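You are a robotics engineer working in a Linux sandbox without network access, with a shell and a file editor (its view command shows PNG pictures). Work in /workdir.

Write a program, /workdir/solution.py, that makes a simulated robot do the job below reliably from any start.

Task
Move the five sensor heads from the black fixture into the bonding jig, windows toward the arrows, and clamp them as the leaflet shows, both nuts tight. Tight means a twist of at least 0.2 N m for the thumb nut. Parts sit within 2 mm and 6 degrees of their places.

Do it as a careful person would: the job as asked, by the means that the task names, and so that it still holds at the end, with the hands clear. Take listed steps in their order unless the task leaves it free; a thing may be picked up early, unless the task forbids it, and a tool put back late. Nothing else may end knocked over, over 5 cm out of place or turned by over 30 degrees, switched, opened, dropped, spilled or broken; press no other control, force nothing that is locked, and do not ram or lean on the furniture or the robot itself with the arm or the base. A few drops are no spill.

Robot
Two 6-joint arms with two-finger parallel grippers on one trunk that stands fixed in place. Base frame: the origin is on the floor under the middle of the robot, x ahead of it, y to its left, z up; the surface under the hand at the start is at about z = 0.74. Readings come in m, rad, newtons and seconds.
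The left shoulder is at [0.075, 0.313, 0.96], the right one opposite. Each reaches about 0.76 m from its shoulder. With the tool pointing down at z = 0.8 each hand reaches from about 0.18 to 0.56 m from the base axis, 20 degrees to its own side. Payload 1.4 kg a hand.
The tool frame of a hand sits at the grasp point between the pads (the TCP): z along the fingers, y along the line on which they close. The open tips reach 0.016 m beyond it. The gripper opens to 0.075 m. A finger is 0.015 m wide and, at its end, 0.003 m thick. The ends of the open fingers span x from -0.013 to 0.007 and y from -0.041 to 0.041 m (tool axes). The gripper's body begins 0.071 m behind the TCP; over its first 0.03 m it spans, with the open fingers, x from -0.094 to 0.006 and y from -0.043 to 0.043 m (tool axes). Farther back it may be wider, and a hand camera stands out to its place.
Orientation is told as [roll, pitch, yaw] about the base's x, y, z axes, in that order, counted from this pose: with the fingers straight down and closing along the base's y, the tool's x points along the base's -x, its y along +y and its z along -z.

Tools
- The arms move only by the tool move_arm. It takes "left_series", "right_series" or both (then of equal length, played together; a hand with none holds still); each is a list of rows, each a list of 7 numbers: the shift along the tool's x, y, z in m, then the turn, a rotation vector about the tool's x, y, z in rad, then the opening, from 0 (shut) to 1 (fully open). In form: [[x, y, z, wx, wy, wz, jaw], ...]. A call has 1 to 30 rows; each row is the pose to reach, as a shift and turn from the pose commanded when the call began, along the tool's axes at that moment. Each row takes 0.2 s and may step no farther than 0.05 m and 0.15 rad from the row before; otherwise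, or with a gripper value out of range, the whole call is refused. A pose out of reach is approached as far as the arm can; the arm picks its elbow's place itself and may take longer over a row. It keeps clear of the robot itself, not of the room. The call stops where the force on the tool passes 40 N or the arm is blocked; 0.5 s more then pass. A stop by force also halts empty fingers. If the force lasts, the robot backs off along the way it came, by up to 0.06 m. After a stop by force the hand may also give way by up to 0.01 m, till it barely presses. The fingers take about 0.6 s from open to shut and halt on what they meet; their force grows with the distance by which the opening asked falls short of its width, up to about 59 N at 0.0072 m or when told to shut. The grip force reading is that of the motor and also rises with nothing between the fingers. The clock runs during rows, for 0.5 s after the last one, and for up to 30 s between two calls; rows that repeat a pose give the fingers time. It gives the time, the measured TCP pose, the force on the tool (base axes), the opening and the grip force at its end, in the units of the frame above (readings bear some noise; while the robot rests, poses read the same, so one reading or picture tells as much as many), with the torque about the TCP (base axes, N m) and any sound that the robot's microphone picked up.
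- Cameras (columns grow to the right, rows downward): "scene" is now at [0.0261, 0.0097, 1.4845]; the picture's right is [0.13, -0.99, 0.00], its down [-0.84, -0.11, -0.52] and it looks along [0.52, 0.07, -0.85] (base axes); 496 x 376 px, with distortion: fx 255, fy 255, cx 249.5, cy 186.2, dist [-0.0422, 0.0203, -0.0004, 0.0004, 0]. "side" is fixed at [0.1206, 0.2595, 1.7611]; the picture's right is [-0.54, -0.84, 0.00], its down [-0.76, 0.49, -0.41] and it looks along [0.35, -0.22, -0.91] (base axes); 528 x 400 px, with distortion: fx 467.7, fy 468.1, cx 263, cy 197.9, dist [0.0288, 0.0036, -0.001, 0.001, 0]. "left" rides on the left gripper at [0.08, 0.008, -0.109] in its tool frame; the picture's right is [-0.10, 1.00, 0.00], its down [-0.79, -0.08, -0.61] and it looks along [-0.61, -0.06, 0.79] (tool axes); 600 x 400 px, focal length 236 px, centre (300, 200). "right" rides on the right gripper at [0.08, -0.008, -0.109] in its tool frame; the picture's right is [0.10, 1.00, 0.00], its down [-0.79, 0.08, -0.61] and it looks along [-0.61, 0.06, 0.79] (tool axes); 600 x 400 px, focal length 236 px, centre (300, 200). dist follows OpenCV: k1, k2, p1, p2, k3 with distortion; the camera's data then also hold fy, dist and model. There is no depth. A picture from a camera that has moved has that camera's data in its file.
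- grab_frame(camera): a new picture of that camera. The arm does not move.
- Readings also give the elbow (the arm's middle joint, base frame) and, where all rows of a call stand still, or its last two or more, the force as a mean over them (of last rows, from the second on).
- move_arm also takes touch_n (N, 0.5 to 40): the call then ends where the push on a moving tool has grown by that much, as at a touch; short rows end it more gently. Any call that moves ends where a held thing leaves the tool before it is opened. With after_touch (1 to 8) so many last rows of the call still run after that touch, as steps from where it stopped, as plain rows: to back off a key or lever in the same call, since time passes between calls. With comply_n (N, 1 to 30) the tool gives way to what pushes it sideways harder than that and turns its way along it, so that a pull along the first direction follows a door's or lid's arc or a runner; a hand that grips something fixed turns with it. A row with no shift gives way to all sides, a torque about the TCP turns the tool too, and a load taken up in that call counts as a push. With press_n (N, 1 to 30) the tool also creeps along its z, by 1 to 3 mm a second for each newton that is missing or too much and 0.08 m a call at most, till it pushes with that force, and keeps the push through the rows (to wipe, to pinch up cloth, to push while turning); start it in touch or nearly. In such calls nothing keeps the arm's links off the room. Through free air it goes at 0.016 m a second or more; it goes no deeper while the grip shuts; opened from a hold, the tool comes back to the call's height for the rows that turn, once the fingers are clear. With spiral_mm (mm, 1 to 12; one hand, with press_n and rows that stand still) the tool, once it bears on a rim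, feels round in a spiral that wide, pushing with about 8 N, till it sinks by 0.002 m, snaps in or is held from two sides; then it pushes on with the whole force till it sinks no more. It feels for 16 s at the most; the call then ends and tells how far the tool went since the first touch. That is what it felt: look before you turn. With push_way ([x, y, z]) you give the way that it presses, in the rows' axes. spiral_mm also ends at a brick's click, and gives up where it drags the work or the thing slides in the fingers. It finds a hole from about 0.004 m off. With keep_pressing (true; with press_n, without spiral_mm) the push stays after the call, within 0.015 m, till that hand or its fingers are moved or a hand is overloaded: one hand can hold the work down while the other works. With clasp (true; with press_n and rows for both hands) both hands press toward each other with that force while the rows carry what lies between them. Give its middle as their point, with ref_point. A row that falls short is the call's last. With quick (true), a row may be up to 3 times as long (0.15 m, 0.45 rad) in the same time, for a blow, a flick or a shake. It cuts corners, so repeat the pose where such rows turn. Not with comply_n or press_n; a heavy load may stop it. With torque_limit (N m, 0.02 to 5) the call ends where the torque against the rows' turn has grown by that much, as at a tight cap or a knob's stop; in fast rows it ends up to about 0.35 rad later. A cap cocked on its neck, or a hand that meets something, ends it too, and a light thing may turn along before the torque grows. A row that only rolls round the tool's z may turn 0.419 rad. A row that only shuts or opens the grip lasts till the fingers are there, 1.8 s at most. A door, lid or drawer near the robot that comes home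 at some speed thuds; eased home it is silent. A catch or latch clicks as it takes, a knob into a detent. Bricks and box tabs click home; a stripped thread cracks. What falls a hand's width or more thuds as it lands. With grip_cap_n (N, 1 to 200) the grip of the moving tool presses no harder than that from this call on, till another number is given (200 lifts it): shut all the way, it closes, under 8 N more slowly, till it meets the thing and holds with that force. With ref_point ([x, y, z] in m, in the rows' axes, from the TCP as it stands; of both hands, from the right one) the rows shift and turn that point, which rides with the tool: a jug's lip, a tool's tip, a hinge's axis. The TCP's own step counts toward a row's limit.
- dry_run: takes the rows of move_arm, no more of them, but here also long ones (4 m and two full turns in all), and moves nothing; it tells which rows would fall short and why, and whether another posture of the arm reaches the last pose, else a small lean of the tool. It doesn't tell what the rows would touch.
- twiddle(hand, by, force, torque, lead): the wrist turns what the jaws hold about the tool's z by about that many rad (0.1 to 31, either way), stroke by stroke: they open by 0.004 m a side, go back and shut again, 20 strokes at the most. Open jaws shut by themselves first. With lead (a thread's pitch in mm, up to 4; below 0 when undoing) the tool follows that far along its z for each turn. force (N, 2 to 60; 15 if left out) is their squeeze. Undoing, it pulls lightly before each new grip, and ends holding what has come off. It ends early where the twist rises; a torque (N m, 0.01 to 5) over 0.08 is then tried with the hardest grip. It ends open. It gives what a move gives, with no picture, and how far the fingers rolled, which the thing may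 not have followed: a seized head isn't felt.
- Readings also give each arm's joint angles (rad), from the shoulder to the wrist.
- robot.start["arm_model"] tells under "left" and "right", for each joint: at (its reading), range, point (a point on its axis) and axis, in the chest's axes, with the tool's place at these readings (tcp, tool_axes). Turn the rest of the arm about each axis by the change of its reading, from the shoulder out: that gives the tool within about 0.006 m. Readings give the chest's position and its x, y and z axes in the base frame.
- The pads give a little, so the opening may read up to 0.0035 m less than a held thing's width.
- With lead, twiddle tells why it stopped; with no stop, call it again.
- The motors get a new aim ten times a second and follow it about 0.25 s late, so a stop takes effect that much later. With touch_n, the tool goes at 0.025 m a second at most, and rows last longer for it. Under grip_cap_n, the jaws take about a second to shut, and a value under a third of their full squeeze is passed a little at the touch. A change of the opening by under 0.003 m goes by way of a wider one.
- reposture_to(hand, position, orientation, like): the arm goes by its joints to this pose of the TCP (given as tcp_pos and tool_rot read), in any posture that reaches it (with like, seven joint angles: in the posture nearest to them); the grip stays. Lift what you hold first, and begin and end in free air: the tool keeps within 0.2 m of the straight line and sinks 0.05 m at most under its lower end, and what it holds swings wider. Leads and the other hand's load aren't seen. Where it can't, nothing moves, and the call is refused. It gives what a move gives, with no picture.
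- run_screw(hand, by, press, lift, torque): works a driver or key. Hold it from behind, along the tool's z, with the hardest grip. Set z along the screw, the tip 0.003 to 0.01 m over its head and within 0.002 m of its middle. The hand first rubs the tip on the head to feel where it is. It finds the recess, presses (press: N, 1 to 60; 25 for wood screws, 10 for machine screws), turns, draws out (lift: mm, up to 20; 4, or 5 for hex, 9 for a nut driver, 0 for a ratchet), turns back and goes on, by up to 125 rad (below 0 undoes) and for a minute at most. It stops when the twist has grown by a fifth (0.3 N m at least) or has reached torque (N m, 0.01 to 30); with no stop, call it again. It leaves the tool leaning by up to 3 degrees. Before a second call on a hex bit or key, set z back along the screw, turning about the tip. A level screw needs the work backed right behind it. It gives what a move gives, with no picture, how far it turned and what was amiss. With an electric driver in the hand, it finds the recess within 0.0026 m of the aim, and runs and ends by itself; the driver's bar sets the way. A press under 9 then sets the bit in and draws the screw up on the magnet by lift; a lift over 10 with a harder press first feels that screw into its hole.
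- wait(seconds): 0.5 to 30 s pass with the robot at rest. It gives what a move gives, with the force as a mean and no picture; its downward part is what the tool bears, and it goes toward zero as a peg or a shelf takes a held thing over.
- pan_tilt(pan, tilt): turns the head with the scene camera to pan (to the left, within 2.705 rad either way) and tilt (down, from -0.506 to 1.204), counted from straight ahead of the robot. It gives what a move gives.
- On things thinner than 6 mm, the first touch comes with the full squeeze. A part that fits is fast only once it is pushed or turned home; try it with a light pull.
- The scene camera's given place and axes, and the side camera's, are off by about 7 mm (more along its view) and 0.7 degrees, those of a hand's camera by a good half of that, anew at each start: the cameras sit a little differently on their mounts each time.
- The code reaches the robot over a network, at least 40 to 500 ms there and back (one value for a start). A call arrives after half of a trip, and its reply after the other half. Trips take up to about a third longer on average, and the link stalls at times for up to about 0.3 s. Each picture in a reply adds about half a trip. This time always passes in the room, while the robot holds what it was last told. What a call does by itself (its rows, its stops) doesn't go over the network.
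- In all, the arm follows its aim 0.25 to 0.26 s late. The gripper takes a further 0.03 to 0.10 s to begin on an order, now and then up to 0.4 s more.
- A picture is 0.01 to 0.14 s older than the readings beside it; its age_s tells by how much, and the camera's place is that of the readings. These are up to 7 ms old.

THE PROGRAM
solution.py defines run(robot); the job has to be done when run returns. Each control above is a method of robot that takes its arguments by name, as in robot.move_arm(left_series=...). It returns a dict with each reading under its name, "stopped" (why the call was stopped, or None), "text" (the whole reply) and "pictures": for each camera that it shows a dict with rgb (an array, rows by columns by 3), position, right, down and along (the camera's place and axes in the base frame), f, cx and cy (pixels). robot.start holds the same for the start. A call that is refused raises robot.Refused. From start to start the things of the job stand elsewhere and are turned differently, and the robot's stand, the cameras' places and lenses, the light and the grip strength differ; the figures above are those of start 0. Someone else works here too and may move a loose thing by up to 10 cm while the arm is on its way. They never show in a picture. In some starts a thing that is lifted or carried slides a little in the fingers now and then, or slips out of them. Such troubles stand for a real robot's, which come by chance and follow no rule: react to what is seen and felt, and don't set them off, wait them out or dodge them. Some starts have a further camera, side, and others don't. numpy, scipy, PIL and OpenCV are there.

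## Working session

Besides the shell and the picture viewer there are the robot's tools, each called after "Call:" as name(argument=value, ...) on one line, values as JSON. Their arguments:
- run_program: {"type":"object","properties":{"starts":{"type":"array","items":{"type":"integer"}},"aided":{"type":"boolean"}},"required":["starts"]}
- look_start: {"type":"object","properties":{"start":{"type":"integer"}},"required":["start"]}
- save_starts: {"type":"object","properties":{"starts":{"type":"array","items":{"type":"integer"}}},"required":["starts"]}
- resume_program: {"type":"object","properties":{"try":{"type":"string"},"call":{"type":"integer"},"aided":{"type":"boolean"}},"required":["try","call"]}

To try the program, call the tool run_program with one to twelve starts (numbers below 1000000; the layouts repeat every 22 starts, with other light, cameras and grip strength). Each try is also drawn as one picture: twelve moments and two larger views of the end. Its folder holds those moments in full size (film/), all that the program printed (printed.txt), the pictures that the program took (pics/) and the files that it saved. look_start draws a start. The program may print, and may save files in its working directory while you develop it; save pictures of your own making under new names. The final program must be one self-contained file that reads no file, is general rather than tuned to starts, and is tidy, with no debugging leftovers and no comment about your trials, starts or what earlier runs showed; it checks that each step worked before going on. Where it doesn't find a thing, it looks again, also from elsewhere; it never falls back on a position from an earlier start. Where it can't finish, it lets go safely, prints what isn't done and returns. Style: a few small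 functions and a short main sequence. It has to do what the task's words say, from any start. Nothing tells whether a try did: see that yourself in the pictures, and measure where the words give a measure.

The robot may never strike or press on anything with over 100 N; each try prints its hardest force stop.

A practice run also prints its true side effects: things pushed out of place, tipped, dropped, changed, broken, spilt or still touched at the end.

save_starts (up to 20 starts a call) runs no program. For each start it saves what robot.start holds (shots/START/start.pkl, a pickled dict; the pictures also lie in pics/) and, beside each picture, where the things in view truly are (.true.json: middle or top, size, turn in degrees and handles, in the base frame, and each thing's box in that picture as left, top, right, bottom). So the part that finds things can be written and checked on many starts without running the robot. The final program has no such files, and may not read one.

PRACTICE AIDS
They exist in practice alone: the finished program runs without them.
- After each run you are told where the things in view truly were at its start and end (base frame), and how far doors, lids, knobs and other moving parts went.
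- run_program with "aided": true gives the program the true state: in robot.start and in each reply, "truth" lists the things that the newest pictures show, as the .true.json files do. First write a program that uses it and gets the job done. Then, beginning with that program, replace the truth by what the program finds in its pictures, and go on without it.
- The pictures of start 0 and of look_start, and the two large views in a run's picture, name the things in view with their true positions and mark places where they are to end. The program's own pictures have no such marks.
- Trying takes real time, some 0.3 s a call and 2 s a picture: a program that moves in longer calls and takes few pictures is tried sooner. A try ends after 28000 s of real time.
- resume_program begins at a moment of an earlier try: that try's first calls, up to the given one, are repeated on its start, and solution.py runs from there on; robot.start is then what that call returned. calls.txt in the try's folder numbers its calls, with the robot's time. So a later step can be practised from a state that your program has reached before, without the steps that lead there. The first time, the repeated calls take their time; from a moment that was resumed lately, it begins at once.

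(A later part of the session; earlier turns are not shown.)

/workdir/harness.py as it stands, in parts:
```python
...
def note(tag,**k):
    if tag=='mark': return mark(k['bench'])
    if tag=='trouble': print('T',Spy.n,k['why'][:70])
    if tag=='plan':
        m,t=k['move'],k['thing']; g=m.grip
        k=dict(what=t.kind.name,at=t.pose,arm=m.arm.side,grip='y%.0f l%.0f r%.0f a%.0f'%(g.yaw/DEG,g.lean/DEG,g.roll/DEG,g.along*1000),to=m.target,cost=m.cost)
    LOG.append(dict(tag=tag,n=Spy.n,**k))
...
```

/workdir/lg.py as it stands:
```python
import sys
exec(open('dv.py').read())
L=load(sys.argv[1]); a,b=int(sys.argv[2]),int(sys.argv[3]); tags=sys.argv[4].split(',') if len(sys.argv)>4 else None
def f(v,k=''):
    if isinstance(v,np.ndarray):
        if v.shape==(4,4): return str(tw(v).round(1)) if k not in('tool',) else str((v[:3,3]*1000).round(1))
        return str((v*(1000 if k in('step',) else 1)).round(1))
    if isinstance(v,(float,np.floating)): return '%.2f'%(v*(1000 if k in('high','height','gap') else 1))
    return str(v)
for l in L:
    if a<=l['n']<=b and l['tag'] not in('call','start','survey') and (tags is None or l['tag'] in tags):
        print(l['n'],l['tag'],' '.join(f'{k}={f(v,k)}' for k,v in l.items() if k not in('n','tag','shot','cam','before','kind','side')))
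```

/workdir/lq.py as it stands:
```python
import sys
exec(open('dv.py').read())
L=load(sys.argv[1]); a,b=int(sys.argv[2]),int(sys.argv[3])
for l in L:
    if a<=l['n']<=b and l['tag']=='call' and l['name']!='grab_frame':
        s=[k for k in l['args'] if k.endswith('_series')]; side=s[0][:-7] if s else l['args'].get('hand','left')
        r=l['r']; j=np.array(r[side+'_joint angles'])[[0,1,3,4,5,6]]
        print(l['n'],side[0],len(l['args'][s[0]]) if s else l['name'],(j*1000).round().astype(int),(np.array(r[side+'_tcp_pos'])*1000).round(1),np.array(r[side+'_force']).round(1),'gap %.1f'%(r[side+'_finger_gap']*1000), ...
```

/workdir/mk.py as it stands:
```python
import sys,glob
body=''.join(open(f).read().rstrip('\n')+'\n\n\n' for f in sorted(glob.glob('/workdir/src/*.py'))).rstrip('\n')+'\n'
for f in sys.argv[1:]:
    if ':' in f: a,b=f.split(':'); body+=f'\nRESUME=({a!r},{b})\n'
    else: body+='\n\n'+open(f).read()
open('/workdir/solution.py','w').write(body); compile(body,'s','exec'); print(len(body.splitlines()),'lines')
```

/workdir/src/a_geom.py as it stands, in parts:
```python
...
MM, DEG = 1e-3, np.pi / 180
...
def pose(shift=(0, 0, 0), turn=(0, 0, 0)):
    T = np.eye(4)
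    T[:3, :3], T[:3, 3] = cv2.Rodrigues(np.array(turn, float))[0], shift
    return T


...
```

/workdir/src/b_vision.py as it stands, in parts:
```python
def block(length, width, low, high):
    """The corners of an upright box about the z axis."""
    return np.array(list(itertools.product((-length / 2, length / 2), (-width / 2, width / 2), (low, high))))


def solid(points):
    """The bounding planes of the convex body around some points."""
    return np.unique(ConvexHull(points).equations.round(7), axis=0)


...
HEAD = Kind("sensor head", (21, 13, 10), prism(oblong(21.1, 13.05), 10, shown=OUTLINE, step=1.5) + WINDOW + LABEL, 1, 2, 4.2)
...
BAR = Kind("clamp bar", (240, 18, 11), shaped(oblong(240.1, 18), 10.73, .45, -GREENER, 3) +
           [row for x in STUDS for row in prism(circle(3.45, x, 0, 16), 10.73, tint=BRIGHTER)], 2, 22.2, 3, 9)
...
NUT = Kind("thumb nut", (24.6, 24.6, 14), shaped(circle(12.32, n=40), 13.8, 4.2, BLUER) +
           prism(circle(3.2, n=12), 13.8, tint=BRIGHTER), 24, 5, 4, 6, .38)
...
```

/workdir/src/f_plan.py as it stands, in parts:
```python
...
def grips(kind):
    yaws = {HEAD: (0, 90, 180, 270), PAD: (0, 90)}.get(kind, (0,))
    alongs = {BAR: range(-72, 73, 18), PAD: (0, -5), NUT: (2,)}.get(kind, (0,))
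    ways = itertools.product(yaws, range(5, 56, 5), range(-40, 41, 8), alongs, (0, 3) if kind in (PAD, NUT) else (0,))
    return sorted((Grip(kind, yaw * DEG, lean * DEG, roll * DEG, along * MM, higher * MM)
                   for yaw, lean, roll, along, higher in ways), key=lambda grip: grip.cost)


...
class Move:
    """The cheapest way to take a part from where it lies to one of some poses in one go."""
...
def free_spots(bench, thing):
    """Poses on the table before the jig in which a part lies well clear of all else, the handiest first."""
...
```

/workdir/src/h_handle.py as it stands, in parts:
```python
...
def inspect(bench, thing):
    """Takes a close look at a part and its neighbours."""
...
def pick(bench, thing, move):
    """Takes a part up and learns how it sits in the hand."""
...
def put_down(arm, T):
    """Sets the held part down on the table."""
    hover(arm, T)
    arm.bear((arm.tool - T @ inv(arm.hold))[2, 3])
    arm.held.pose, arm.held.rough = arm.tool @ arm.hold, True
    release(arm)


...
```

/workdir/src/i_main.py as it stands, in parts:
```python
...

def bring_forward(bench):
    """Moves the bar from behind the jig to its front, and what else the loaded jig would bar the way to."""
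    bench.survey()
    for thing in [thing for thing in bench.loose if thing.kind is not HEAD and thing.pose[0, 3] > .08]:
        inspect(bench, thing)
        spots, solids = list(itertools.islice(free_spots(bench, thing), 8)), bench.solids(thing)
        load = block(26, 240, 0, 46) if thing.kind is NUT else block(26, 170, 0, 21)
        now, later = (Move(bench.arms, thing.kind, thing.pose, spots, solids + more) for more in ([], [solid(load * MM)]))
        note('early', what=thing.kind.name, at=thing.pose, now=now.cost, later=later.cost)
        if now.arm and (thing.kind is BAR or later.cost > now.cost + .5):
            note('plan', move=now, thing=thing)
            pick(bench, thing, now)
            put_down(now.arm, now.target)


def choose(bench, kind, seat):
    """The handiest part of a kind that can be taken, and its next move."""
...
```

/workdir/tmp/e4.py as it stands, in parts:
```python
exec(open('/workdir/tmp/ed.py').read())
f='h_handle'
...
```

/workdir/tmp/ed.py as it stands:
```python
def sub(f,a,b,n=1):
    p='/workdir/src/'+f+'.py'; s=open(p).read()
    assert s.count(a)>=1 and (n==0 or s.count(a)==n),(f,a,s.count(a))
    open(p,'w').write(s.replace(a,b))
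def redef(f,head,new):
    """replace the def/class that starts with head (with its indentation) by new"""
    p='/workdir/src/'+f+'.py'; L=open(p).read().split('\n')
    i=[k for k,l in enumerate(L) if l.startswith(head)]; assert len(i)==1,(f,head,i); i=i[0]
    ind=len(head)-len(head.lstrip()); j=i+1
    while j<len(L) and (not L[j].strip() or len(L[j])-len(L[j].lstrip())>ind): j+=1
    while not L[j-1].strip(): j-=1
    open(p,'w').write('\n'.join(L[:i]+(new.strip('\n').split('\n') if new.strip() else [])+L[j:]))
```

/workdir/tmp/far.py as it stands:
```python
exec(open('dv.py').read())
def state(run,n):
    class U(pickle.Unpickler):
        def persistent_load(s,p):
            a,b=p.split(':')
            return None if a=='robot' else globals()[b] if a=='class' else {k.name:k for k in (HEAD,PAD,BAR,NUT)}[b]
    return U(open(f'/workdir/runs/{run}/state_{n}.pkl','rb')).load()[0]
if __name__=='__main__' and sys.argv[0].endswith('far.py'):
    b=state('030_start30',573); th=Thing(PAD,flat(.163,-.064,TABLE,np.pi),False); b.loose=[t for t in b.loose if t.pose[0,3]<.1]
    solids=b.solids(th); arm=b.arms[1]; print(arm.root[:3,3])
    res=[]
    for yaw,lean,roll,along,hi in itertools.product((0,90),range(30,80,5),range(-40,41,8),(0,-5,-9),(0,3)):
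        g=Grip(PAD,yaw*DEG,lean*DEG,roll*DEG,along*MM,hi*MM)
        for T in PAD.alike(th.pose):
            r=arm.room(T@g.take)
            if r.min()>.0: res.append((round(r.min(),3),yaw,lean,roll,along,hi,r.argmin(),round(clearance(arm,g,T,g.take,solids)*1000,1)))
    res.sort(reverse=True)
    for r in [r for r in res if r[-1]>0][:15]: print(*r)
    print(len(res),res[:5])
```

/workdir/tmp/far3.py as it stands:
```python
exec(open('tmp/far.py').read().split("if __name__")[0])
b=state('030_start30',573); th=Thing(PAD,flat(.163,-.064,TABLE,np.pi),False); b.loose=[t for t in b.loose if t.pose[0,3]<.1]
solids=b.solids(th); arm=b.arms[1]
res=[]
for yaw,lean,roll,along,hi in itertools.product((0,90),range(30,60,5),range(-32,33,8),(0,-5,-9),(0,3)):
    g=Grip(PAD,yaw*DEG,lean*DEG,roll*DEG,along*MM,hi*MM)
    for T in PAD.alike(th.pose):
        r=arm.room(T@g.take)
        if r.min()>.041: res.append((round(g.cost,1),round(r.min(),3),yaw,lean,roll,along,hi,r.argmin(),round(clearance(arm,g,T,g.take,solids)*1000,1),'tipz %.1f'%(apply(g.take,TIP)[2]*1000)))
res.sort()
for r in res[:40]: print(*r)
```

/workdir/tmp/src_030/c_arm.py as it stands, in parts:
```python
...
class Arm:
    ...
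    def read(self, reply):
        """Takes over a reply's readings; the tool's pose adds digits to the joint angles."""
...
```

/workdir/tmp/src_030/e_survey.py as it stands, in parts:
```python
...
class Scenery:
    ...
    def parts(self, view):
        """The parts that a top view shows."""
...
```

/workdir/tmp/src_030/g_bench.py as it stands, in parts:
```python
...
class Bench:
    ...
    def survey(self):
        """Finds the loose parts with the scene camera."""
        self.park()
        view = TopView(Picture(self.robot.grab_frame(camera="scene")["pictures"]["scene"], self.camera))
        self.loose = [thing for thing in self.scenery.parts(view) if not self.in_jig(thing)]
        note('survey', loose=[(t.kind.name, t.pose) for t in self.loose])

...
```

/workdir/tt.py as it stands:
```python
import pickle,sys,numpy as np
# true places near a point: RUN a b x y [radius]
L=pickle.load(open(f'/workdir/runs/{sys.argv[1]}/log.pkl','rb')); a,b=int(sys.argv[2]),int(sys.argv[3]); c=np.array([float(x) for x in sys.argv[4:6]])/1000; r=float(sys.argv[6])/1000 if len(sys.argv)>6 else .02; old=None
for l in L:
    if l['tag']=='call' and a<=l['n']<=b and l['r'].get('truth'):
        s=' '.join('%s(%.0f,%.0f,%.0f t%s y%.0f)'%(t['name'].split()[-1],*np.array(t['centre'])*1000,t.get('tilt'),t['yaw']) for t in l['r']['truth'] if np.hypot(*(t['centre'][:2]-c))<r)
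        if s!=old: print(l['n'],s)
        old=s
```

```bash
cd /workdir; sed -i 's/range(-40, 41, 8)/range(-32, 33, 8)/' src/f_plan.py; sed -i 's/^solids=b.solids(th); arm/b.seated={}; solids=b.solids(th); arm/; s/for r in res\[:40\]/for r in [r for r in res if r[-2]>-1 and r[-2]!=0][:12]/' tmp/far3.py; python3 tmp/far3.py
```

```text
9.1 0.042 0 45 16 -5 0 2 1.6 tipz 6.6
9.2 0.078 0 50 8 0 3 2 -0.3 tipz 8.0
10.0 0.113 0 45 16 -9 0 2 1.6 tipz 6.6
10.3 0.157 0 50 8 -5 3 2 -0.3 tipz 8.0
11.3 0.212 0 50 8 -9 3 2 -0.7 tipz 8.0
12.1 0.043 0 45 16 -5 3 2 4.6 tipz 9.6
13.0 0.113 0 45 16 -9 3 2 4.6 tipz 9.6
13.2 0.115 0 45 24 0 0 2 0.9 tipz 8.2
14.4 0.191 0 45 24 -5 0 2 0.9 tipz 8.2
15.3 0.245 0 45 24 -9 0 2 0.9 tipz 8.2
16.2 0.116 0 45 24 0 3 2 4.0 tipz 11.2
17.4 0.192 0 45 24 -5 3 2 4.0 tipz 11.2
```

```bash
cd /workdir; cat > tmp/e5.py <<'E'
exec(open('/workdir/tmp/ed.py').read())
sub('f_plan','PAD: (0, -5)','PAD: (0, -5, -9)')
redef('i_main','def bring_forward(','''
def bring_forward(bench):
    """While the jig is empty, moves to its front what is hard to reach behind it: the bar, and far parts."""
    bench.survey()
    behind = [thing for thing in bench.loose if thing.kind is not HEAD and thing.pose[0, 3] > .08]
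    for thing in sorted(behind, key=lambda thing: thing.kind is not BAR):
        inspect(bench, thing)
        spots, solids = list(itertools.islice(free_spots(bench, thing), 8)), bench.solids(thing)
        load = block(26, 240, 0, 46) if thing.kind is NUT else block(26, 170, 0, 21)
        now, later = (Move(bench.arms, thing.kind, thing.pose, spots, solids + more) for more in ([], [solid(load * MM)]))
        note('early', what=thing.kind.name, at=thing.pose, now=now.cost, later=later.cost)
        if now.arm and (thing.kind is BAR or later.cost > min(now.cost + .5, 4)):
            note('plan', move=now, thing=thing)
            pick(bench, thing, now)
            put_down(now.arm, now.target)
''')
E
python3 tmp/e5.py; python3 mk.py harness.py
```

```text
1501 lines
```

Call:
run_program(starts=[44,46,49,50,51,52,54,57,60,61,62,64], aided=true)

```text
start 44: the program ran to its end; ended at 2086 s after 938 calls; force stops 0; side effects: none; picture: runs/036_start44/film.png
truly, at the start (base frame, m): sensor head middle [0.52, 0.363, 0.779], turned -90.0 degrees; pressure pad middle [0.369, -0.23, 0.745], turned -71.0 degrees; sensor head middle [0.52, 0.324, 0.779], turned -90.0 degrees; pressure pad middle [0.394, -0.082, 0.745], turned 91.0 degrees; sensor head middle [0.52, 0.285, 0.779], turned -90.0 degrees; pressure pad middle [0.405, 0.021, 0.745], turned -106.0 degrees; sensor head middle [0.52, 0.246, 0.779], turned -90.0 degrees; pressure pad middle [0.658, -0.19, 0.745], turned 4.0 degrees; sensor head middle [0.52, 0.207, 0.779], turned -90.0 degrees; pressure pad middle [0.402, -0.14, 0.745], turned -145.0 degrees; clamp bar middle [0.625, 0.263, 0.745], turned 75.0 degrees; thumb nut middle [0.638, 0.033, 0.747], turned 29.0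 degrees; thumb nut middle [0.406, -0.027, 0.747], turned -137.0 degrees; kitting tray middle [0.505, -0.305, 0.744], turned -90.0 degrees
truly, at the end (base frame, m): sensor head middle [0.5, 0.072, 0.761], turned 0.0 degrees; pressure pad middle [0.5, 0.036, 0.767], turned 0.0 degrees; sensor head middle [0.5, 0.036, 0.761], turned 0.0 degrees; pressure pad middle [0.5, -0.072, 0.767], turned 0.0 degrees; sensor head middle [0.5, 0.0, 0.761], turned 0.0 degrees; pressure pad middle [0.5, -0.036, 0.767], turned 180.0 degrees; sensor head middle [0.5, -0.036, 0.761], turned 0.0 degrees; pressure pad middle [0.5, 0.072, 0.767], turned 0.0 degrees; sensor head middle [0.5, -0.072, 0.761], turned 0.0 degrees; pressure pad middle [0.5, 0.0, 0.767], turned 180.0 degrees; clamp bar middle [0.5, 0.0, 0.779], turned -90.0 degrees; thumb nut middle [0.5, 0.108, 0.791], turned -19.0 degrees; thumb nut middle [0.5, -0.108, 0.791], turned -178.0 degrees; kitting tray middle [0.505, -0.305, 0.744], turned -90.0 degrees
Done: five sensor heads are clamped in the jig, and both nuts are tight.

start 46: the program ran to its end; ended at 789 s after 341 calls; force stops 0; side effects: none; picture: runs/036_start46/film.png
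truly, at the start (base frame, m): sensor head middle [0.52, 0.463, 0.779], turned -90.0 degrees; pressure pad middle [0.265, -0.096, 0.745], turned 159.0 degrees; sensor head middle [0.52, 0.424, 0.779], turned -90.0 degrees; pressure pad middle [0.62, 0.082, 0.745], turned -101.0 degrees; sensor head middle [0.52, 0.385, 0.779], turned -90.0 degrees; pressure pad middle [0.583, -0.045, 0.745], turned 147.0 degrees; sensor head middle [0.52, 0.346, 0.779], turned -90.0 degrees; pressure pad middle [0.635, -0.006, 0.745], turned 130.0 degrees; sensor head middle [0.52, 0.307, 0.779], turned -90.0 degrees; pressure pad middle [0.312, -0.001, 0.745], turned -102.0 degrees; clamp bar middle [0.363, 0.324, 0.745], turned -92.0 degrees; thumb nut middle [0.673, -0.181, 0.747], turned -60.0 degrees; thumb nut middle [0.34, 0.086, 0.747], turned 134.0 degrees; kitting tray middle [0.505, -0.205, 0.744], turned -90.0 degrees
truly, at the end (base frame, m): sensor head middle [0.52, 0.463, 0.779], turned -90.0 degrees; pressure pad middle [0.265, -0.096, 0.745], turned 159.0 degrees; sensor head middle [0.52, 0.424, 0.779], turned -90.0 degrees; pressure pad middle [0.62, 0.082, 0.745], turned -101.0 degrees; sensor head middle [0.52, 0.385, 0.779], turned -90.0 degrees; pressure pad middle [0.583, -0.045, 0.745], turned 147.0 degrees; sensor head middle [0.401, -0.06, 0.745], turned -44.0 degrees; pressure pad middle [0.371, 0.023, 0.745], turned 137.0 degrees; sensor head middle [0.5, 0.028, 0.761], turned 0.0 degrees; pressure pad middle [0.312, -0.001, 0.745], turned -102.0 degrees; clamp bar middle [0.363, 0.324, 0.745], turned -92.0 degrees; thumb nut middle [0.673, -0.181, 0.747], turned -60.0 degrees; thumb nut middle [0.34, 0.086, 0.747], turned 134.0 degrees
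T 95 the left arm stopped: stopped in row 1 (left hand): the held thing lef
T 119 the sensor head does not come to rest on the jig
T 153 the sensor head does not come to rest on the jig
T 170 the sensor head is not where it was
T 204 the sensor head does not come to rest on the jig
T 237 the sensor head does not come to rest on the jig
T 268 the sensor head does not come to rest on the jig
T 300 the sensor head does not come to rest on the jig
T 333 the sensor head does not come to rest on the jig
T 338 the left arm stopped: stopped in row 2 (left hand): the held thing lef
Not done (no sensor head comes to its seat): 5 x sensor head not in place; 5 x pressure pad not in place; 1 x clamp bar not in place; 2 x thumb nut not in place; the nuts are not both tight.

start 49: the program ran to its end; ended at 2267 s after 1013 calls; force stops 0; side effects: none; picture: runs/036_start49/film.png
truly, at the start (base frame, m): sensor head middle [0.52, 0.413, 0.779], turned -90.0 degrees; pressure pad middle [0.59, -0.431, 0.745], turned 108.0 degrees; sensor head middle [0.52, 0.374, 0.779], turned -90.0 degrees; pressure pad middle [0.404, 0.148, 0.745], turned 165.0 degrees; sensor head middle [0.52, 0.335, 0.779], turned -90.0 degrees; pressure pad middle [0.276, -0.274, 0.745], turned -132.0 degrees; sensor head middle [0.52, 0.296, 0.779], turned -90.0 degrees; pressure pad middle [0.385, -0.034, 0.745], turned -1.0 degrees; sensor head middle [0.52, 0.257, 0.779], turned -90.0 degrees; pressure pad middle [0.357, -0.348, 0.745], turned 132.0 degrees; clamp bar middle [0.623, 0.184, 0.745], turned -64.0 degrees; thumb nut middle [0.636, -0.109, 0.747], turned 93.0 degrees; thumb nut middle [0.564, -0.213, 0.751], turned -51.0 degrees; kitting tray middle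 [0.505, -0.255, 0.744], turned -90.0 degrees
truly, at the end (base frame, m): sensor head middle [0.5, 0.122, 0.761], turned 0.0 degrees; pressure pad middle [0.5, 0.122, 0.767], turned -180.0 degrees; sensor head middle [0.5, 0.086, 0.761], turned 0.0 degrees; pressure pad middle [0.5, 0.014, 0.767], turned 180.0 degrees; sensor head middle [0.5, 0.05, 0.761], turned 0.0 degrees; pressure pad middle [0.5, 0.05, 0.767], turned 180.0 degrees; sensor head middle [0.5, 0.014, 0.761], turned 0.0 degrees; pressure pad middle [0.5, -0.022, 0.767], turned 0.0 degrees; sensor head middle [0.5, -0.022, 0.761], turned 0.0 degrees; pressure pad middle [0.5, 0.086, 0.767], turned 180.0 degrees; clamp bar middle [0.5, 0.051, 0.779], turned -90.0 degrees; thumb nut middle [0.5, 0.158, 0.791], turned 123.0 degrees; thumb nut middle [0.5, -0.058, 0.791], turned -51.0 degrees
Done: five sensor heads are clamped in the jig, and both nuts are tight.

start 50: the program ran to its end; ended at 2060 s after 1039 calls; force stops 0; side effects: none; picture: runs/036_start50/film.png
truly, at the start (base frame, m): sensor head middle [0.52, 0.413, 0.779], turned -90.0 degrees; pressure pad middle [0.396, -0.339, 0.745], turned -30.0 degrees; sensor head middle [0.52, 0.374, 0.779], turned -90.0 degrees; pressure pad middle [0.61, -0.173, 0.749], turned 152.0 degrees; sensor head middle [0.52, 0.335, 0.779], turned -90.0 degrees; pressure pad middle [0.47, -0.326, 0.749], turned -136.0 degrees; sensor head middle [0.52, 0.296, 0.779], turned -90.0 degrees; pressure pad middle [0.391, 0.021, 0.745], turned -77.0 degrees; sensor head middle [0.52, 0.257, 0.779], turned -90.0 degrees; pressure pad middle [0.397, -0.46, 0.745], turned -18.0 degrees; clamp bar middle [0.675, 0.332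, 0.745], turned 29.0 degrees; thumb nut middle [0.621, -0.035, 0.747], turned 123.0 degrees; thumb nut middle [0.298, -0.077, 0.747], turned -16.0 degrees; kitting tray middle [0.523, -0.25, 0.744], turned -112.0 degrees
truly, at the end (base frame, m): sensor head middle [0.5, 0.122, 0.761], turned 0.0 degrees; pressure pad middle [0.5, 0.086, 0.767], turned 1.0 degrees; sensor head middle [0.5, 0.086, 0.761], turned 0.0 degrees; pressure pad middle [0.5, 0.014, 0.767], turned 180.0 degrees; sensor head middle [0.5, 0.05, 0.761], turned 0.0 degrees; pressure pad middle [0.5, 0.05, 0.767], turned 180.0 degrees; sensor head middle [0.5, 0.014, 0.761], turned 0.0 degrees; pressure pad middle [0.5, -0.022, 0.767], turned 180.0 degrees; sensor head middle [0.5, -0.022, 0.761], turned 0.0 degrees; pressure pad middle [0.5, 0.123, 0.767], turned 0.0 degrees; clamp bar middle [0.5, 0.05, 0.779], turned -90.0 degrees; thumb nut middle [0.5, 0.158, 0.791], turned 141.0 degrees; thumb nut middle [0.5, -0.058, 0.791], turned -65.0 degrees
Done: five sensor heads are clamped in the jig, and both nuts are tight.

start 51: the program ran to its end; ended at 2317 s after 1269 calls; force stops 0; side effects: none; picture: runs/036_start51/film.png
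truly, at the start (base frame, m): sensor head middle [0.52, 0.313, 0.779], turned -90.0 degrees; pressure pad middle [0.434, -0.11, 0.745], turned 44.0 degrees; sensor head middle [0.52, 0.274, 0.779], turned -90.0 degrees; pressure pad middle [0.617, -0.183, 0.745], turned -133.0 degrees; sensor head middle [0.52, 0.235, 0.779], turned -90.0 degrees; pressure pad middle [0.382, -0.076, 0.745], turned 116.0 degrees; sensor head middle [0.52, 0.196, 0.779], turned -90.0 degrees; pressure pad middle [0.289, -0.415, 0.745], turned 41.0 degrees; sensor head middle [0.52, 0.157, 0.779], turned -90.0 degrees; pressure pad middle [0.599, -0.259, 0.745], turned 25.0 degrees; clamp bar middle [0.336, -0.134, 0.745], turned -89.0 degrees; thumb nut middle [0.645, -0.128, 0.747], turned -21.0 degrees; thumb nut middle [0.459, -0.303, 0.751], turned -61.0 degrees; kitting tray middle [0.505, -0.355, 0.744], turned -90.0 degrees
truly, at the end (base frame, m): sensor head middle [0.5, 0.022, 0.761], turned 0.0 degrees; pressure pad middle [0.5, -0.122, 0.767], turned 0.0 degrees; sensor head middle [0.5, -0.014, 0.761], turned 0.0 degrees; pressure pad middle [0.5, -0.05, 0.767], turned 180.0 degrees; sensor head middle [0.5, -0.05, 0.761], turned 0.0 degrees; pressure pad middle [0.5, -0.086, 0.767], turned 0.0 degrees; sensor head middle [0.5, -0.086, 0.761], turned 0.0 degrees; pressure pad middle [0.5, 0.022, 0.767], turned 0.0 degrees; sensor head middle [0.5, -0.122, 0.761], turned 0.0 degrees; pressure pad middle [0.5, -0.014, 0.767], turned 0.0 degrees; clamp bar middle [0.499, -0.051, 0.779], turned -90.0 degrees; thumb nut middle [0.5, 0.058, 0.791], turned -28.0 degrees; thumb nut middle [0.5, -0.158, 0.791], turned -79.0 degrees; kitting tray middle [0.505, -0.355,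 0.744], turned -90.0 degrees
T 128 the fingers did not shut on the sensor head
T 257 the fingers did not shut on the sensor head
T 340 the fingers did not shut on the sensor head
T 933 the thumb nut does not go into its seat
Done: five sensor heads are clamped in the jig, and both nuts are tight.

start 52: the program ran to its end; ended at 1065 s after 580 calls; force stops 1, the hardest at 40 N; side effects: none; picture: runs/036_start52/film.png
truly, at the start (base frame, m): sensor head middle [0.57, 0.363, 0.779], turned -90.0 degrees; pressure pad middle [0.454, 0.044, 0.745], turned 177.0 degrees; sensor head middle [0.57, 0.324, 0.779], turned -90.0 degrees; pressure pad middle [0.45, -0.073, 0.745], turned 167.0 degrees; sensor head middle [0.57, 0.285, 0.779], turned -90.0 degrees; pressure pad middle [0.707, -0.119, 0.745], turned 0.0 degrees; sensor head middle [0.57, 0.246, 0.779], turned -90.0 degrees; pressure pad middle [0.374, -0.405, 0.745], turned 7.0 degrees; sensor head middle [0.57, 0.207, 0.779], turned -90.0 degrees; pressure pad middle [0.388, -0.151, 0.745], turned 178.0 degrees; clamp bar middle [0.632, 0.133, 0.745], turned -93.0 degrees; thumb nut middle [0.506, -0.301, 0.751], turned 40.0 degrees; thumb nut middle [0.711, -0.218, 0.747], turned -130.0 degrees; kitting tray middle [0.554, -0.278, 0.744], turned -93.0 degrees
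truly, at the end (base frame, m): sensor head middle [0.57, 0.363, 0.779], turned -90.0 degrees; pressure pad middle [0.454, 0.044, 0.745], turned 177.0 degrees; sensor head middle [0.57, 0.324, 0.779], turned -90.0 degrees; pressure pad middle [0.45, -0.073, 0.745], turned 167.0 degrees; sensor head middle [0.57, 0.285, 0.779], turned -90.0 degrees; pressure pad middle [0.361, 0.001, 0.745], turned 45.0 degrees; sensor head middle [0.419, 0.003, 0.745], turned 45.0 degrees; pressure pad middle [0.374, -0.405, 0.745], turned 7.0 degrees; sensor head middle [0.55, -0.072, 0.761], turned 0.0 degrees; pressure pad middle [0.388, -0.151, 0.745], turned 178.0 degrees; clamp bar middle [0.654, 0.133, 0.745], turned -96.0 degrees; thumb nut middle [0.506, -0.301, 0.751], turned 40.0 degrees; thumb nut middle [0.328, 0.079, 0.747], turned -83.0 degrees
T 85 the fingers did not shut on the clamp bar
T 103 the fingers did not shut on the clamp bar
T 121 the fingers did not shut on the clamp bar
T 230 the right arm stopped: stopped in row 2 (right hand): the held thing l
T 327 the fingers do not come down beside the sensor head
T 422 the fingers do not come down beside the sensor head
T 453 the left arm stopped: stopped in row 4 (left hand): the force on the t
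T 504 the sensor head does not come to rest on the jig
T 538 the sensor head does not come to rest on the jig
T 572 the sensor head does not come to rest on the jig
T 577 the right arm stopped: stopped in row 3 (right hand): the held thing l
Not done (no sensor head comes to its seat): 5 x sensor head not in place; 5 x pressure pad not in place; 1 x clamp bar not in place; 2 x thumb nut not in place; the nuts are not both tight.

start 54: the program ran to its end; ended at 2036 s after 971 calls; force stops 0; side effects: none; picture: runs/036_start54/film.png
truly, at the start (base frame, m): sensor head middle [0.52, 0.313, 0.779], turned -90.0 degrees; pressure pad middle [0.388, -0.442, 0.745], turned -102.0 degrees; sensor head middle [0.52, 0.274, 0.779], turned -90.0 degrees; pressure pad middle [0.457, -0.304, 0.749], turned -56.0 degrees; sensor head middle [0.52, 0.235, 0.779], turned -90.0 degrees; pressure pad middle [0.531, -0.216, 0.745], turned 85.0 degrees; sensor head middle [0.52, 0.196, 0.779], turned -90.0 degrees; pressure pad middle [0.262, -0.16, 0.745], turned 116.0 degrees; sensor head middle [0.52, 0.157, 0.779], turned -90.0 degrees; pressure pad middle [0.64, -0.211, 0.745], turned 33.0 degrees; clamp bar middle [0.581, -0.063, 0.745], turned -97.0 degrees; thumb nut middle [0.397, -0.14, 0.747], turned 179.0 degrees; thumb nut middle [0.382, 0.014, 0.747], turned -57.0 degrees; kitting tray middle [0.506, -0.374, 0.744], turned -91.0 degrees
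truly, at the end (base frame, m): sensor head middle [0.5, 0.022, 0.761], turned 0.0 degrees; pressure pad middle [0.5, 0.022, 0.767], turned -1.0 degrees; sensor head middle [0.5, -0.014, 0.761], turned 0.0 degrees; pressure pad middle [0.5, -0.049, 0.767], turned 0.0 degrees; sensor head middle [0.5, -0.05, 0.761], turned 0.0 degrees; pressure pad middle [0.5, -0.086, 0.767], turned 0.0 degrees; sensor head middle [0.5, -0.086, 0.761], turned 0.0 degrees; pressure pad middle [0.5, -0.122, 0.767], turned 0.0 degrees; sensor head middle [0.5, -0.122, 0.761], turned 0.0 degrees; pressure pad middle [0.5, -0.014, 0.767], turned 0.0 degrees; clamp bar middle [0.5, -0.05, 0.779], turned -90.0 degrees; thumb nut middle [0.5, -0.158, 0.791], turned 130.0 degrees; thumb nut middle [0.5, 0.058, 0.791], turned -78.0 degrees; kitting tray middle [0.506, -0.374, 0.744], turned -91.0 degrees
Done: five sensor heads are clamped in the jig, and both nuts are tight.

start 57: the program ran to its end; ended at 2247 s after 1072 calls; force stops 0; side effects: none; picture: runs/036_start57/film.png
truly, at the start (base frame, m): sensor head middle [0.52, 0.463, 0.779], turned -90.0 degrees; pressure pad middle [0.356, 0.081, 0.745], turned -117.0 degrees; sensor head middle [0.52, 0.424, 0.779], turned -90.0 degrees; pressure pad middle [0.638, -0.152, 0.745], turned -143.0 degrees; sensor head middle [0.52, 0.385, 0.779], turned -90.0 degrees; pressure pad middle [0.608, -0.014, 0.745], turned 9.0 degrees; sensor head middle [0.52, 0.346, 0.779], turned -90.0 degrees; pressure pad middle [0.339, 0.002, 0.745], turned 39.0 degrees; sensor head middle [0.52, 0.307, 0.779], turned -90.0 degrees; pressure pad middle [0.628, -0.075, 0.745], turned 124.0 degrees; clamp bar middle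 [0.617, 0.212, 0.745], turned 69.0 degrees; thumb nut middle [0.622, 0.066, 0.747], turned 80.0 degrees; thumb nut middle [0.353, -0.165, 0.747], turned 141.0 degrees; kitting tray middle [0.505, -0.205, 0.744], turned -90.0 degrees
truly, at the end (base frame, m): sensor head middle [0.5, 0.172, 0.761], turned 0.0 degrees; pressure pad middle [0.5, 0.028, 0.767], turned 0.0 degrees; sensor head middle [0.5, 0.136, 0.761], turned 0.0 degrees; pressure pad middle [0.5, 0.172, 0.767], turned 180.0 degrees; sensor head middle [0.5, 0.1, 0.761], turned 0.0 degrees; pressure pad middle [0.5, 0.1, 0.767], turned 0.0 degrees; sensor head middle [0.5, 0.064, 0.761], turned 0.0 degrees; pressure pad middle [0.5, 0.064, 0.767], turned -180.0 degrees; sensor head middle [0.5, 0.028, 0.761], turned 0.0 degrees; pressure pad middle [0.5, 0.136, 0.767], turned -180.0 degrees; clamp bar middle [0.5, 0.1, 0.779], turned -90.0 degrees; thumb nut middle [0.5, -0.008, 0.791], turned -5.0 degrees; thumb nut middle [0.5, 0.208, 0.791], turned 147.0 degrees
T 314 the pressure pad is not where it was
Done: five sensor heads are clamped in the jig, and both nuts are tight.

start 60: the program ran to its end; ended at 904 s after 494 calls; force stops 0; side effects: none; picture: runs/036_start60/film.png
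truly, at the start (base frame, m): sensor head middle [0.52, 0.363, 0.779], turned -90.0 degrees; pressure pad middle [0.429, -0.362, 0.745], turned -23.0 degrees; sensor head middle [0.52, 0.324, 0.779], turned -90.0 degrees; pressure pad middle [0.588, -0.156, 0.745], turned -95.0 degrees; sensor head middle [0.52, 0.285, 0.779], turned -90.0 degrees; pressure pad middle [0.455, -0.305, 0.745], turned 12.0 degrees; sensor head middle [0.52, 0.246, 0.779], turned -90.0 degrees; pressure pad middle [0.664, -0.013, 0.745], turned 111.0 degrees; sensor head middle [0.52, 0.207, 0.779], turned -90.0 degrees; pressure pad middle [0.4, -0.141, 0.745], turned -90.0 degrees; clamp bar middle [0.302, 0.088, 0.745], turned 76.0 degrees; thumb nut middle [0.357, -0.079, 0.747], turned 24.0 degrees; thumb nut middle [0.574, -0.257, 0.751], turned 125.0 degrees; kitting tray middle [0.541, -0.353, 0.744], turned -90.0 degrees
truly, at the end (base frame, m): sensor head middle [0.52, 0.363, 0.779], turned -90.0 degrees; pressure pad middle [0.429, -0.362, 0.745], turned -23.0 degrees; sensor head middle [0.52, 0.324, 0.779], turned -90.0 degrees; pressure pad middle [0.588, -0.156, 0.745], turned -95.0 degrees; sensor head middle [0.336, 0.035, 0.745], turned -35.0 degrees; pressure pad middle [0.455, -0.305, 0.745], turned 12.0 degrees; sensor head middle [0.5, -0.036, 0.761], turned 0.0 degrees; pressure pad middle [0.373, -0.004, 0.745], turned 134.0 degrees; sensor head middle [0.5, -0.072, 0.761], turned 0.0 degrees; pressure pad middle [0.4, -0.141, 0.745], turned -90.0 degrees; clamp bar middle [0.302, 0.088, 0.745], turned 76.0 degrees; thumb nut middle [0.357, -0.079, 0.747], turned 24.0 degrees; thumb nut middle [0.574, -0.257, 0.751], turned 125.0 degrees
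T 38 the pressure pad is not where it was
T 150 the left arm stopped: stopped in row 2 (left hand): the held thing lef
T 186 the sensor head does not come to rest on the jig
T 191 the left arm stopped: stopped in row 2 (left hand): the held thing lef
T 210 the sensor head is not where it was
T 235 the sensor head does not come to rest on the jig
T 240 the left arm stopped: stopped in row 3 (left hand): the held thing lef
T 320 the right hand does not come to its aim
T 362 the right hand does not come to its aim
T 404 the right hand does not come to its aim
T 446 the right hand does not come to its aim
T 488 the right hand does not come to its aim
Not done (no sensor head comes to its seat): 4 x sensor head not in place; 5 x pressure pad not in place; 1 x clamp bar not in place; 2 x thumb nut not in place; the nuts are not both tight.

start 61: the program ran to its end; ended at 2116 s after 1052 calls; force stops 0; side effects: none; picture: runs/036_start61/film.png
truly, at the start (base frame, m): sensor head middle [0.52, 0.413, 0.779], turned -90.0 degrees; pressure pad middle [0.372, 0.107, 0.745], turned -169.0 degrees; sensor head middle [0.52, 0.374, 0.779], turned -90.0 degrees; pressure pad middle [0.661, -0.153, 0.745], turned 16.0 degrees; sensor head middle [0.52, 0.335, 0.779], turned -90.0 degrees; pressure pad middle [0.343, -0.099, 0.745], turned 165.0 degrees; sensor head middle [0.52, 0.296, 0.779], turned -90.0 degrees; pressure pad middle [0.319, -0.286, 0.745], turned 56.0 degrees; sensor head middle [0.52, 0.257, 0.779], turned -90.0 degrees; pressure pad middle [0.397, -0.052, 0.745], turned -158.0 degrees; clamp bar middle [0.61, 0.142, 0.745], turned -97.0 degrees; thumb nut middle [0.462, -0.28, 0.751], turned -90.0 degrees; thumb nut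 middle [0.634, -0.084, 0.747], turned -48.0 degrees; kitting tray middle [0.505, -0.255, 0.744], turned -90.0 degrees
truly, at the end (base frame, m): sensor head middle [0.5, 0.122, 0.761], turned 0.0 degrees; pressure pad middle [0.5, 0.015, 0.767], turned -180.0 degrees; sensor head middle [0.5, 0.086, 0.761], turned 0.0 degrees; pressure pad middle [0.5, 0.086, 0.767], turned 0.0 degrees; sensor head middle [0.5, 0.05, 0.761], turned 0.0 degrees; pressure pad middle [0.5, 0.05, 0.767], turned 180.0 degrees; sensor head middle [0.5, 0.014, 0.761], turned 0.0 degrees; pressure pad middle [0.5, 0.122, 0.767], turned 0.0 degrees; sensor head middle [0.5, -0.022, 0.761], turned 0.0 degrees; pressure pad middle [0.5, -0.022, 0.767], turned 179.0 degrees; clamp bar middle [0.5, 0.05, 0.779], turned -90.0 degrees; thumb nut middle [0.5, -0.058, 0.791], turned -97.0 degrees; thumb nut middle [0.5, 0.158, 0.791], turned -34.0 degrees
T 200 the fingers did not shut on the sensor head
T 241 the fingers did not shut on the sensor head
Done: five sensor heads are clamped in the jig, and both nuts are tight.

start 62: the program ran to its end; ended at 1296 s after 624 calls; force stops 0; side effects: none; picture: runs/036_start62/film.png
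truly, at the start (base frame, m): sensor head middle [0.52, 0.363, 0.779], turned -90.0 degrees; pressure pad middle [0.365, 0.041, 0.745], turned 176.0 degrees; sensor head middle [0.52, 0.324, 0.779], turned -90.0 degrees; pressure pad middle [0.317, -0.356, 0.745], turned -83.0 degrees; sensor head middle [0.52, 0.285, 0.779], turned -90.0 degrees; pressure pad middle [0.381, -0.093, 0.745], turned -91.0 degrees; sensor head middle [0.52, 0.246, 0.779], turned -90.0 degrees; pressure pad middle [0.543, -0.326, 0.749], turned 49.0 degrees; sensor head middle [0.52, 0.207, 0.779], turned -90.0 degrees; pressure pad middle [0.362, -0.308, 0.745], turned 152.0 degrees; clamp bar middle [0.633, 0.095, 0.745], turned 77.0 degrees; thumb nut middle [0.654, -0.194, 0.747], turned -31.0 degrees; thumb nut middle [0.394, -0.038, 0.747], turned 74.0 degrees; kitting tray middle [0.525, -0.325, 0.744], turned -88.0 degrees
truly, at the end (base frame, m): sensor head middle [0.402, 0.084, 0.745], turned -44.0 degrees; pressure pad middle [0.365, 0.041, 0.745], turned 176.0 degrees; sensor head middle [0.5, 0.036, 0.761], turned 0.0 degrees; pressure pad middle [0.317, -0.356, 0.745], turned -83.0 degrees; sensor head middle [0.5, 0.0, 0.761], turned 0.0 degrees; pressure pad middle [0.381, -0.093, 0.745], turned -91.0 degrees; sensor head middle [0.5, -0.036, 0.761], turned 0.0 degrees; pressure pad middle [0.543, -0.326, 0.749], turned 49.0 degrees; sensor head middle [0.5, -0.072, 0.761], turned 0.0 degrees; pressure pad middle [0.362, -0.308, 0.745], turned 152.0 degrees; clamp bar middle [0.312, 0.036, 0.745], turned 89.0 degrees; thumb nut middle [0.654, -0.194, 0.747], turned -31.0 degrees; thumb nut middle [0.394, -0.038, 0.747], turned 74.0 degrees
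T 237 the left arm stopped: stopped in row 1 (left hand): the held thing lef
T 283 the sensor head does not come to rest on the jig
T 328 the sensor head does not come to rest on the jig
T 373 the sensor head does not come to rest on the jig
T 422 the sensor head does not come to rest on the jig
T 466 the sensor head does not come to rest on the jig
T 508 the sensor head does not come to rest on the jig
T 512 the left arm stopped: stopped in row 3 (left hand): the held thing lef
T 554 the sensor head does not come to rest on the jig
T 599 the sensor head does not come to rest on the jig
Not done (no sensor head comes to its seat): 2 x sensor head not in place; 5 x pressure pad not in place; 1 x clamp bar not in place; 2 x thumb nut not in place; the nuts are not both tight.

start 64: the program ran to its end; ended at 1934 s after 916 calls; force stops 0; side effects: none; picture: runs/036_start64/film.png
truly, at the start (base frame, m): sensor head middle [0.52, 0.413, 0.779], turned -90.0 degrees; pressure pad middle [0.415, -0.031, 0.745], turned -151.0 degrees; sensor head middle [0.52, 0.374, 0.779], turned -90.0 degrees; pressure pad middle [0.586, -0.106, 0.745], turned -14.0 degrees; sensor head middle [0.52, 0.335, 0.779], turned -90.0 degrees; pressure pad middle [0.318, -0.089, 0.745], turned -93.0 degrees; sensor head middle [0.52, 0.296, 0.779], turned -90.0 degrees; pressure pad middle [0.633, -0.151, 0.745], turned 166.0 degrees; sensor head middle [0.52, 0.257, 0.779], turned -90.0 degrees; clamp bar middle [0.61, 0.117, 0.745], turned -81.0 degrees; thumb nut middle [0.524, -0.337, 0.751], turned 24.0 degrees; thumb nut middle [0.299, -0.329, 0.747], turned 78.0 degrees; kitting tray middle [0.505, -0.255, 0.744], turned -90.0 degrees
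truly, at the end (base frame, m): sensor head middle [0.5, 0.122, 0.761], turned 0.0 degrees; pressure pad middle [0.5, -0.022, 0.767], turned 180.0 degrees; sensor head middle [0.5, 0.086, 0.761], turned 0.0 degrees; pressure pad middle [0.5, 0.05, 0.767], turned 0.0 degrees; sensor head middle [0.5, 0.05, 0.761], turned 0.0 degrees; pressure pad middle [0.5, 0.014, 0.767], turned 0.0 degrees; sensor head middle [0.5, 0.014, 0.761], turned 0.0 degrees; pressure pad middle [0.5, 0.122, 0.767], turned -180.0 degrees; sensor head middle [0.5, -0.022, 0.761], turned 0.0 degrees; pressure pad middle [0.5, 0.086, 0.767], turned 0.0 degrees; clamp bar middle [0.5, 0.05, 0.779], turned -90.0 degrees; thumb nut middle [0.524, -0.337, 0.751], turned 24.0 degrees; thumb nut middle [0.299, -0.329, 0.747], turned 78.0 degrees
T 339 the pressure pad is not where it was
T 691 MISPLACED 10 [-0.57 -0.54  0.74] -0 t4
T 716 the fingers did not shut on the clamp bar
T 728 the pressure pad is not to be seen on the jig
T 739 the pressure pad is not to be seen on the jig
T 747 the pressure pad is not to be seen on the jig
T 755 the pressure pad is not to be seen on the jig
T 763 the pressure pad is not to be seen on the jig
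T 816 the pressure pad is not where it was
T 824 the sensor head is not to be seen on the jig
T 835 the sensor head is not to be seen on the jig
T 843 the sensor head is not to be seen on the jig
T 851 the sensor head is not to be seen on the jig
T 859 the sensor head is not to be seen on the jig
T 906 the sensor head is not to be seen on the jig
T 909 no sensor head is to be seen
T 910 no sensor head is to be seen
T 911 no sensor head is to be seen
T 912 no sensor head is to be seen
T 913 no sensor head is to be seen
T 914 no sensor head is to be seen
T 915 no sensor head is to be seen
T 916 no sensor head is to be seen
Not done (no sensor head comes to its seat): 5 x sensor head not in place; 5 x pressure pad not in place; 1 x clamp bar not in place; 2 x thumb nut not in place; the nuts are not both tight.
```

```bash
cd /workdir; cat tr.py; python3 lg.py 036_start46 80 125 plan,trouble,depth,shut,held,gauge,inhand,locate | cut -c1-180; python3 lq.py 036_start46 90 97 | cut -c1-260; python3 tt.py 036_start46 85 125 480 250 130 | cut -c1-200
```

```text
import sys,pickle,numpy as np
# changes of true places over a run
L=pickle.load(open(f'/workdir/runs/{sys.argv[1]}/log.pkl','rb')); a,b=(int(sys.argv[2]),int(sys.argv[3])) if len(sys.argv)>2 else (0,9999)
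known=[]
for l in L:
    if l['tag'] in('call','start') and l['r'].get('truth'):
        new=[]
        for t in l['r']['truth']:
            key=(t['name'],np.array(t['centre']))
            if not any(k[0]==key[0] and np.abs(k[1]-key[1]).max()<.0025 for k in known) and not any(w in t['name'] for w in('tray','leaf')):
                known.append(key); new.append('%s(%.0f,%.0f,%.0f%s)'%(t['name'].split()[-1],*key[1]*1000,' tilt%.0f'%t['tilt'] if t.get('tilt',0)>4 else ''))
        if new and a<=l['n']<=b: print(l['n'],*new,end=' | ')
print()
81 inhand T=[  2.  -73.2  21.2  -1.4  -1.2  -1. ] share=0.84 moved=[ 0.5 -0.1  0.7 -0.  -0.1  0.1]
84 inhand T=[  4.7 -70.6  21.4  -0.7  -2.1   0.1] share=0.84 moved=[ 0.6 -0.1  0.7 -0.  -0.2  0.1]
86 inhand T=[ -0.5 -67.4   5.5   0.2  -0.9  -0. ] share=0.84 moved=[ 0.6 -0.1  0.7 -0.  -0.6  0. ]
86 gauge high=-0.45 miss=[-0.5  0.1 -0.4  0.2 -0.9 -0. ]
88 inhand T=[  3.1 -69.8  17.5  -0.5  -2.8   0.1] share=0.84 moved=[ 0.1  0.   0.  -0.  -0.7  0.1]
91 inhand T=[  4.1 -74.9  18.1  -1.8  -2.9  -0. ] share=0.84 moved=[ 0.1  0.   0.  -0.  -0.7  0.1]
93 inhand T=[ -0.2 -72.    3.8  -1.   -1.4  -0. ] share=0.90 moved=[ 0.1 -0.   0.  -0.  -0.5  0.1]
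95 trouble why=the left arm stopped: stopped in row 1 (left hand): the held thing left the tool; the comm
101 locate T=[ 20.1 246.5  22.2   0.    0.  -90.1] share=0.91
101 locate T=[ 20.2 285.6  22.2   0.    0.  -89.4] share=0.81
101 plan what=sensor head at=[ 20.1 246.5  22.2  -0.   -0.  -90.1] arm=left grip=y0 l20 r0 a0 to=[  0.  -72.    3.8   0.    0.    0. ] cost=0.43
104 locate T=[ 21.1 246.8  22.2  -0.   -0.  -90. ] share=1.00
108 locate T=[ 21.2 246.   22.3  -0.   -0.  -90.5] share=0.96
108 depth high=0.47 miss=[-0.8 -0.6  0.8 -0.2 -1.1  0.8]
109 shut gap=11.80 force=35.30
109 held miss=[ 0.3 -0.7  0.7 -0.2 -1.1  0.6] fixed=True
114 inhand T=[  3.5 -72.2  19.9  -1.5  -1.2  -0.9] share=0.90 moved=[ 0.7 -0.1  0.8 -0.1 -0.4  0. ]
117 inhand T=[  5.  -70.6  20.   -1.1  -1.6   0. ] share=0.90 moved=[ 0.7 -0.1  0.8 -0.1 -0.4  0. ]
119 inhand T=[  2.8 -69.2  12.5  -0.7  -1.    0. ] share=0.88 moved=[ 0.7 -0.1  0.8 -0.1 -0.4  0. ]
119 gauge high=6.57 miss=[ 2.8 -1.7  6.7 -0.7 -1.   0. ]
119 trouble why=the sensor head does not come to rest on the jig
90 l 2 [ 553 1019 1056  789 1723  552] [502.   29.6 789.8] [ 1.7 -1.2 -1.1] gap 11.8 
92 l 9 [ 553 1051 1054  791 1724  550] [498.2  32.3 774.8] [-5.6  3.7  4.8] gap 11.8 
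94 l 8 [ 552 1049 1054  789 1724  550] [499.1  33.2 775.6] [-0.2  0.   0.6] gap 12.3 
95 l 8 [ 552 1049 1054  789 1724  550] [498.9  32.9 775.6] [-0.3  0.4 -0.3] gap 12.6 stopped in row 1 (left hand): the held thing left the tool; the comman
96 l 16 [-290  525 1461 1031 1606  244] [433.4 405.8 900.1] [5.5 1.9 2.2] gap 23.8 
97 l 16 [-1082   183  1709  1286  1580   -42] [182.1 537.4 960.7] [ 2.8  1.5 -0.2] gap 23.8 
85 head(520,346,779 t0 y-90)
109 head(520,346,779 t2 y-90)
110 head(524,347,790 t1 y-90)
111 head(526,347,794 t0 y-90)
112 
```

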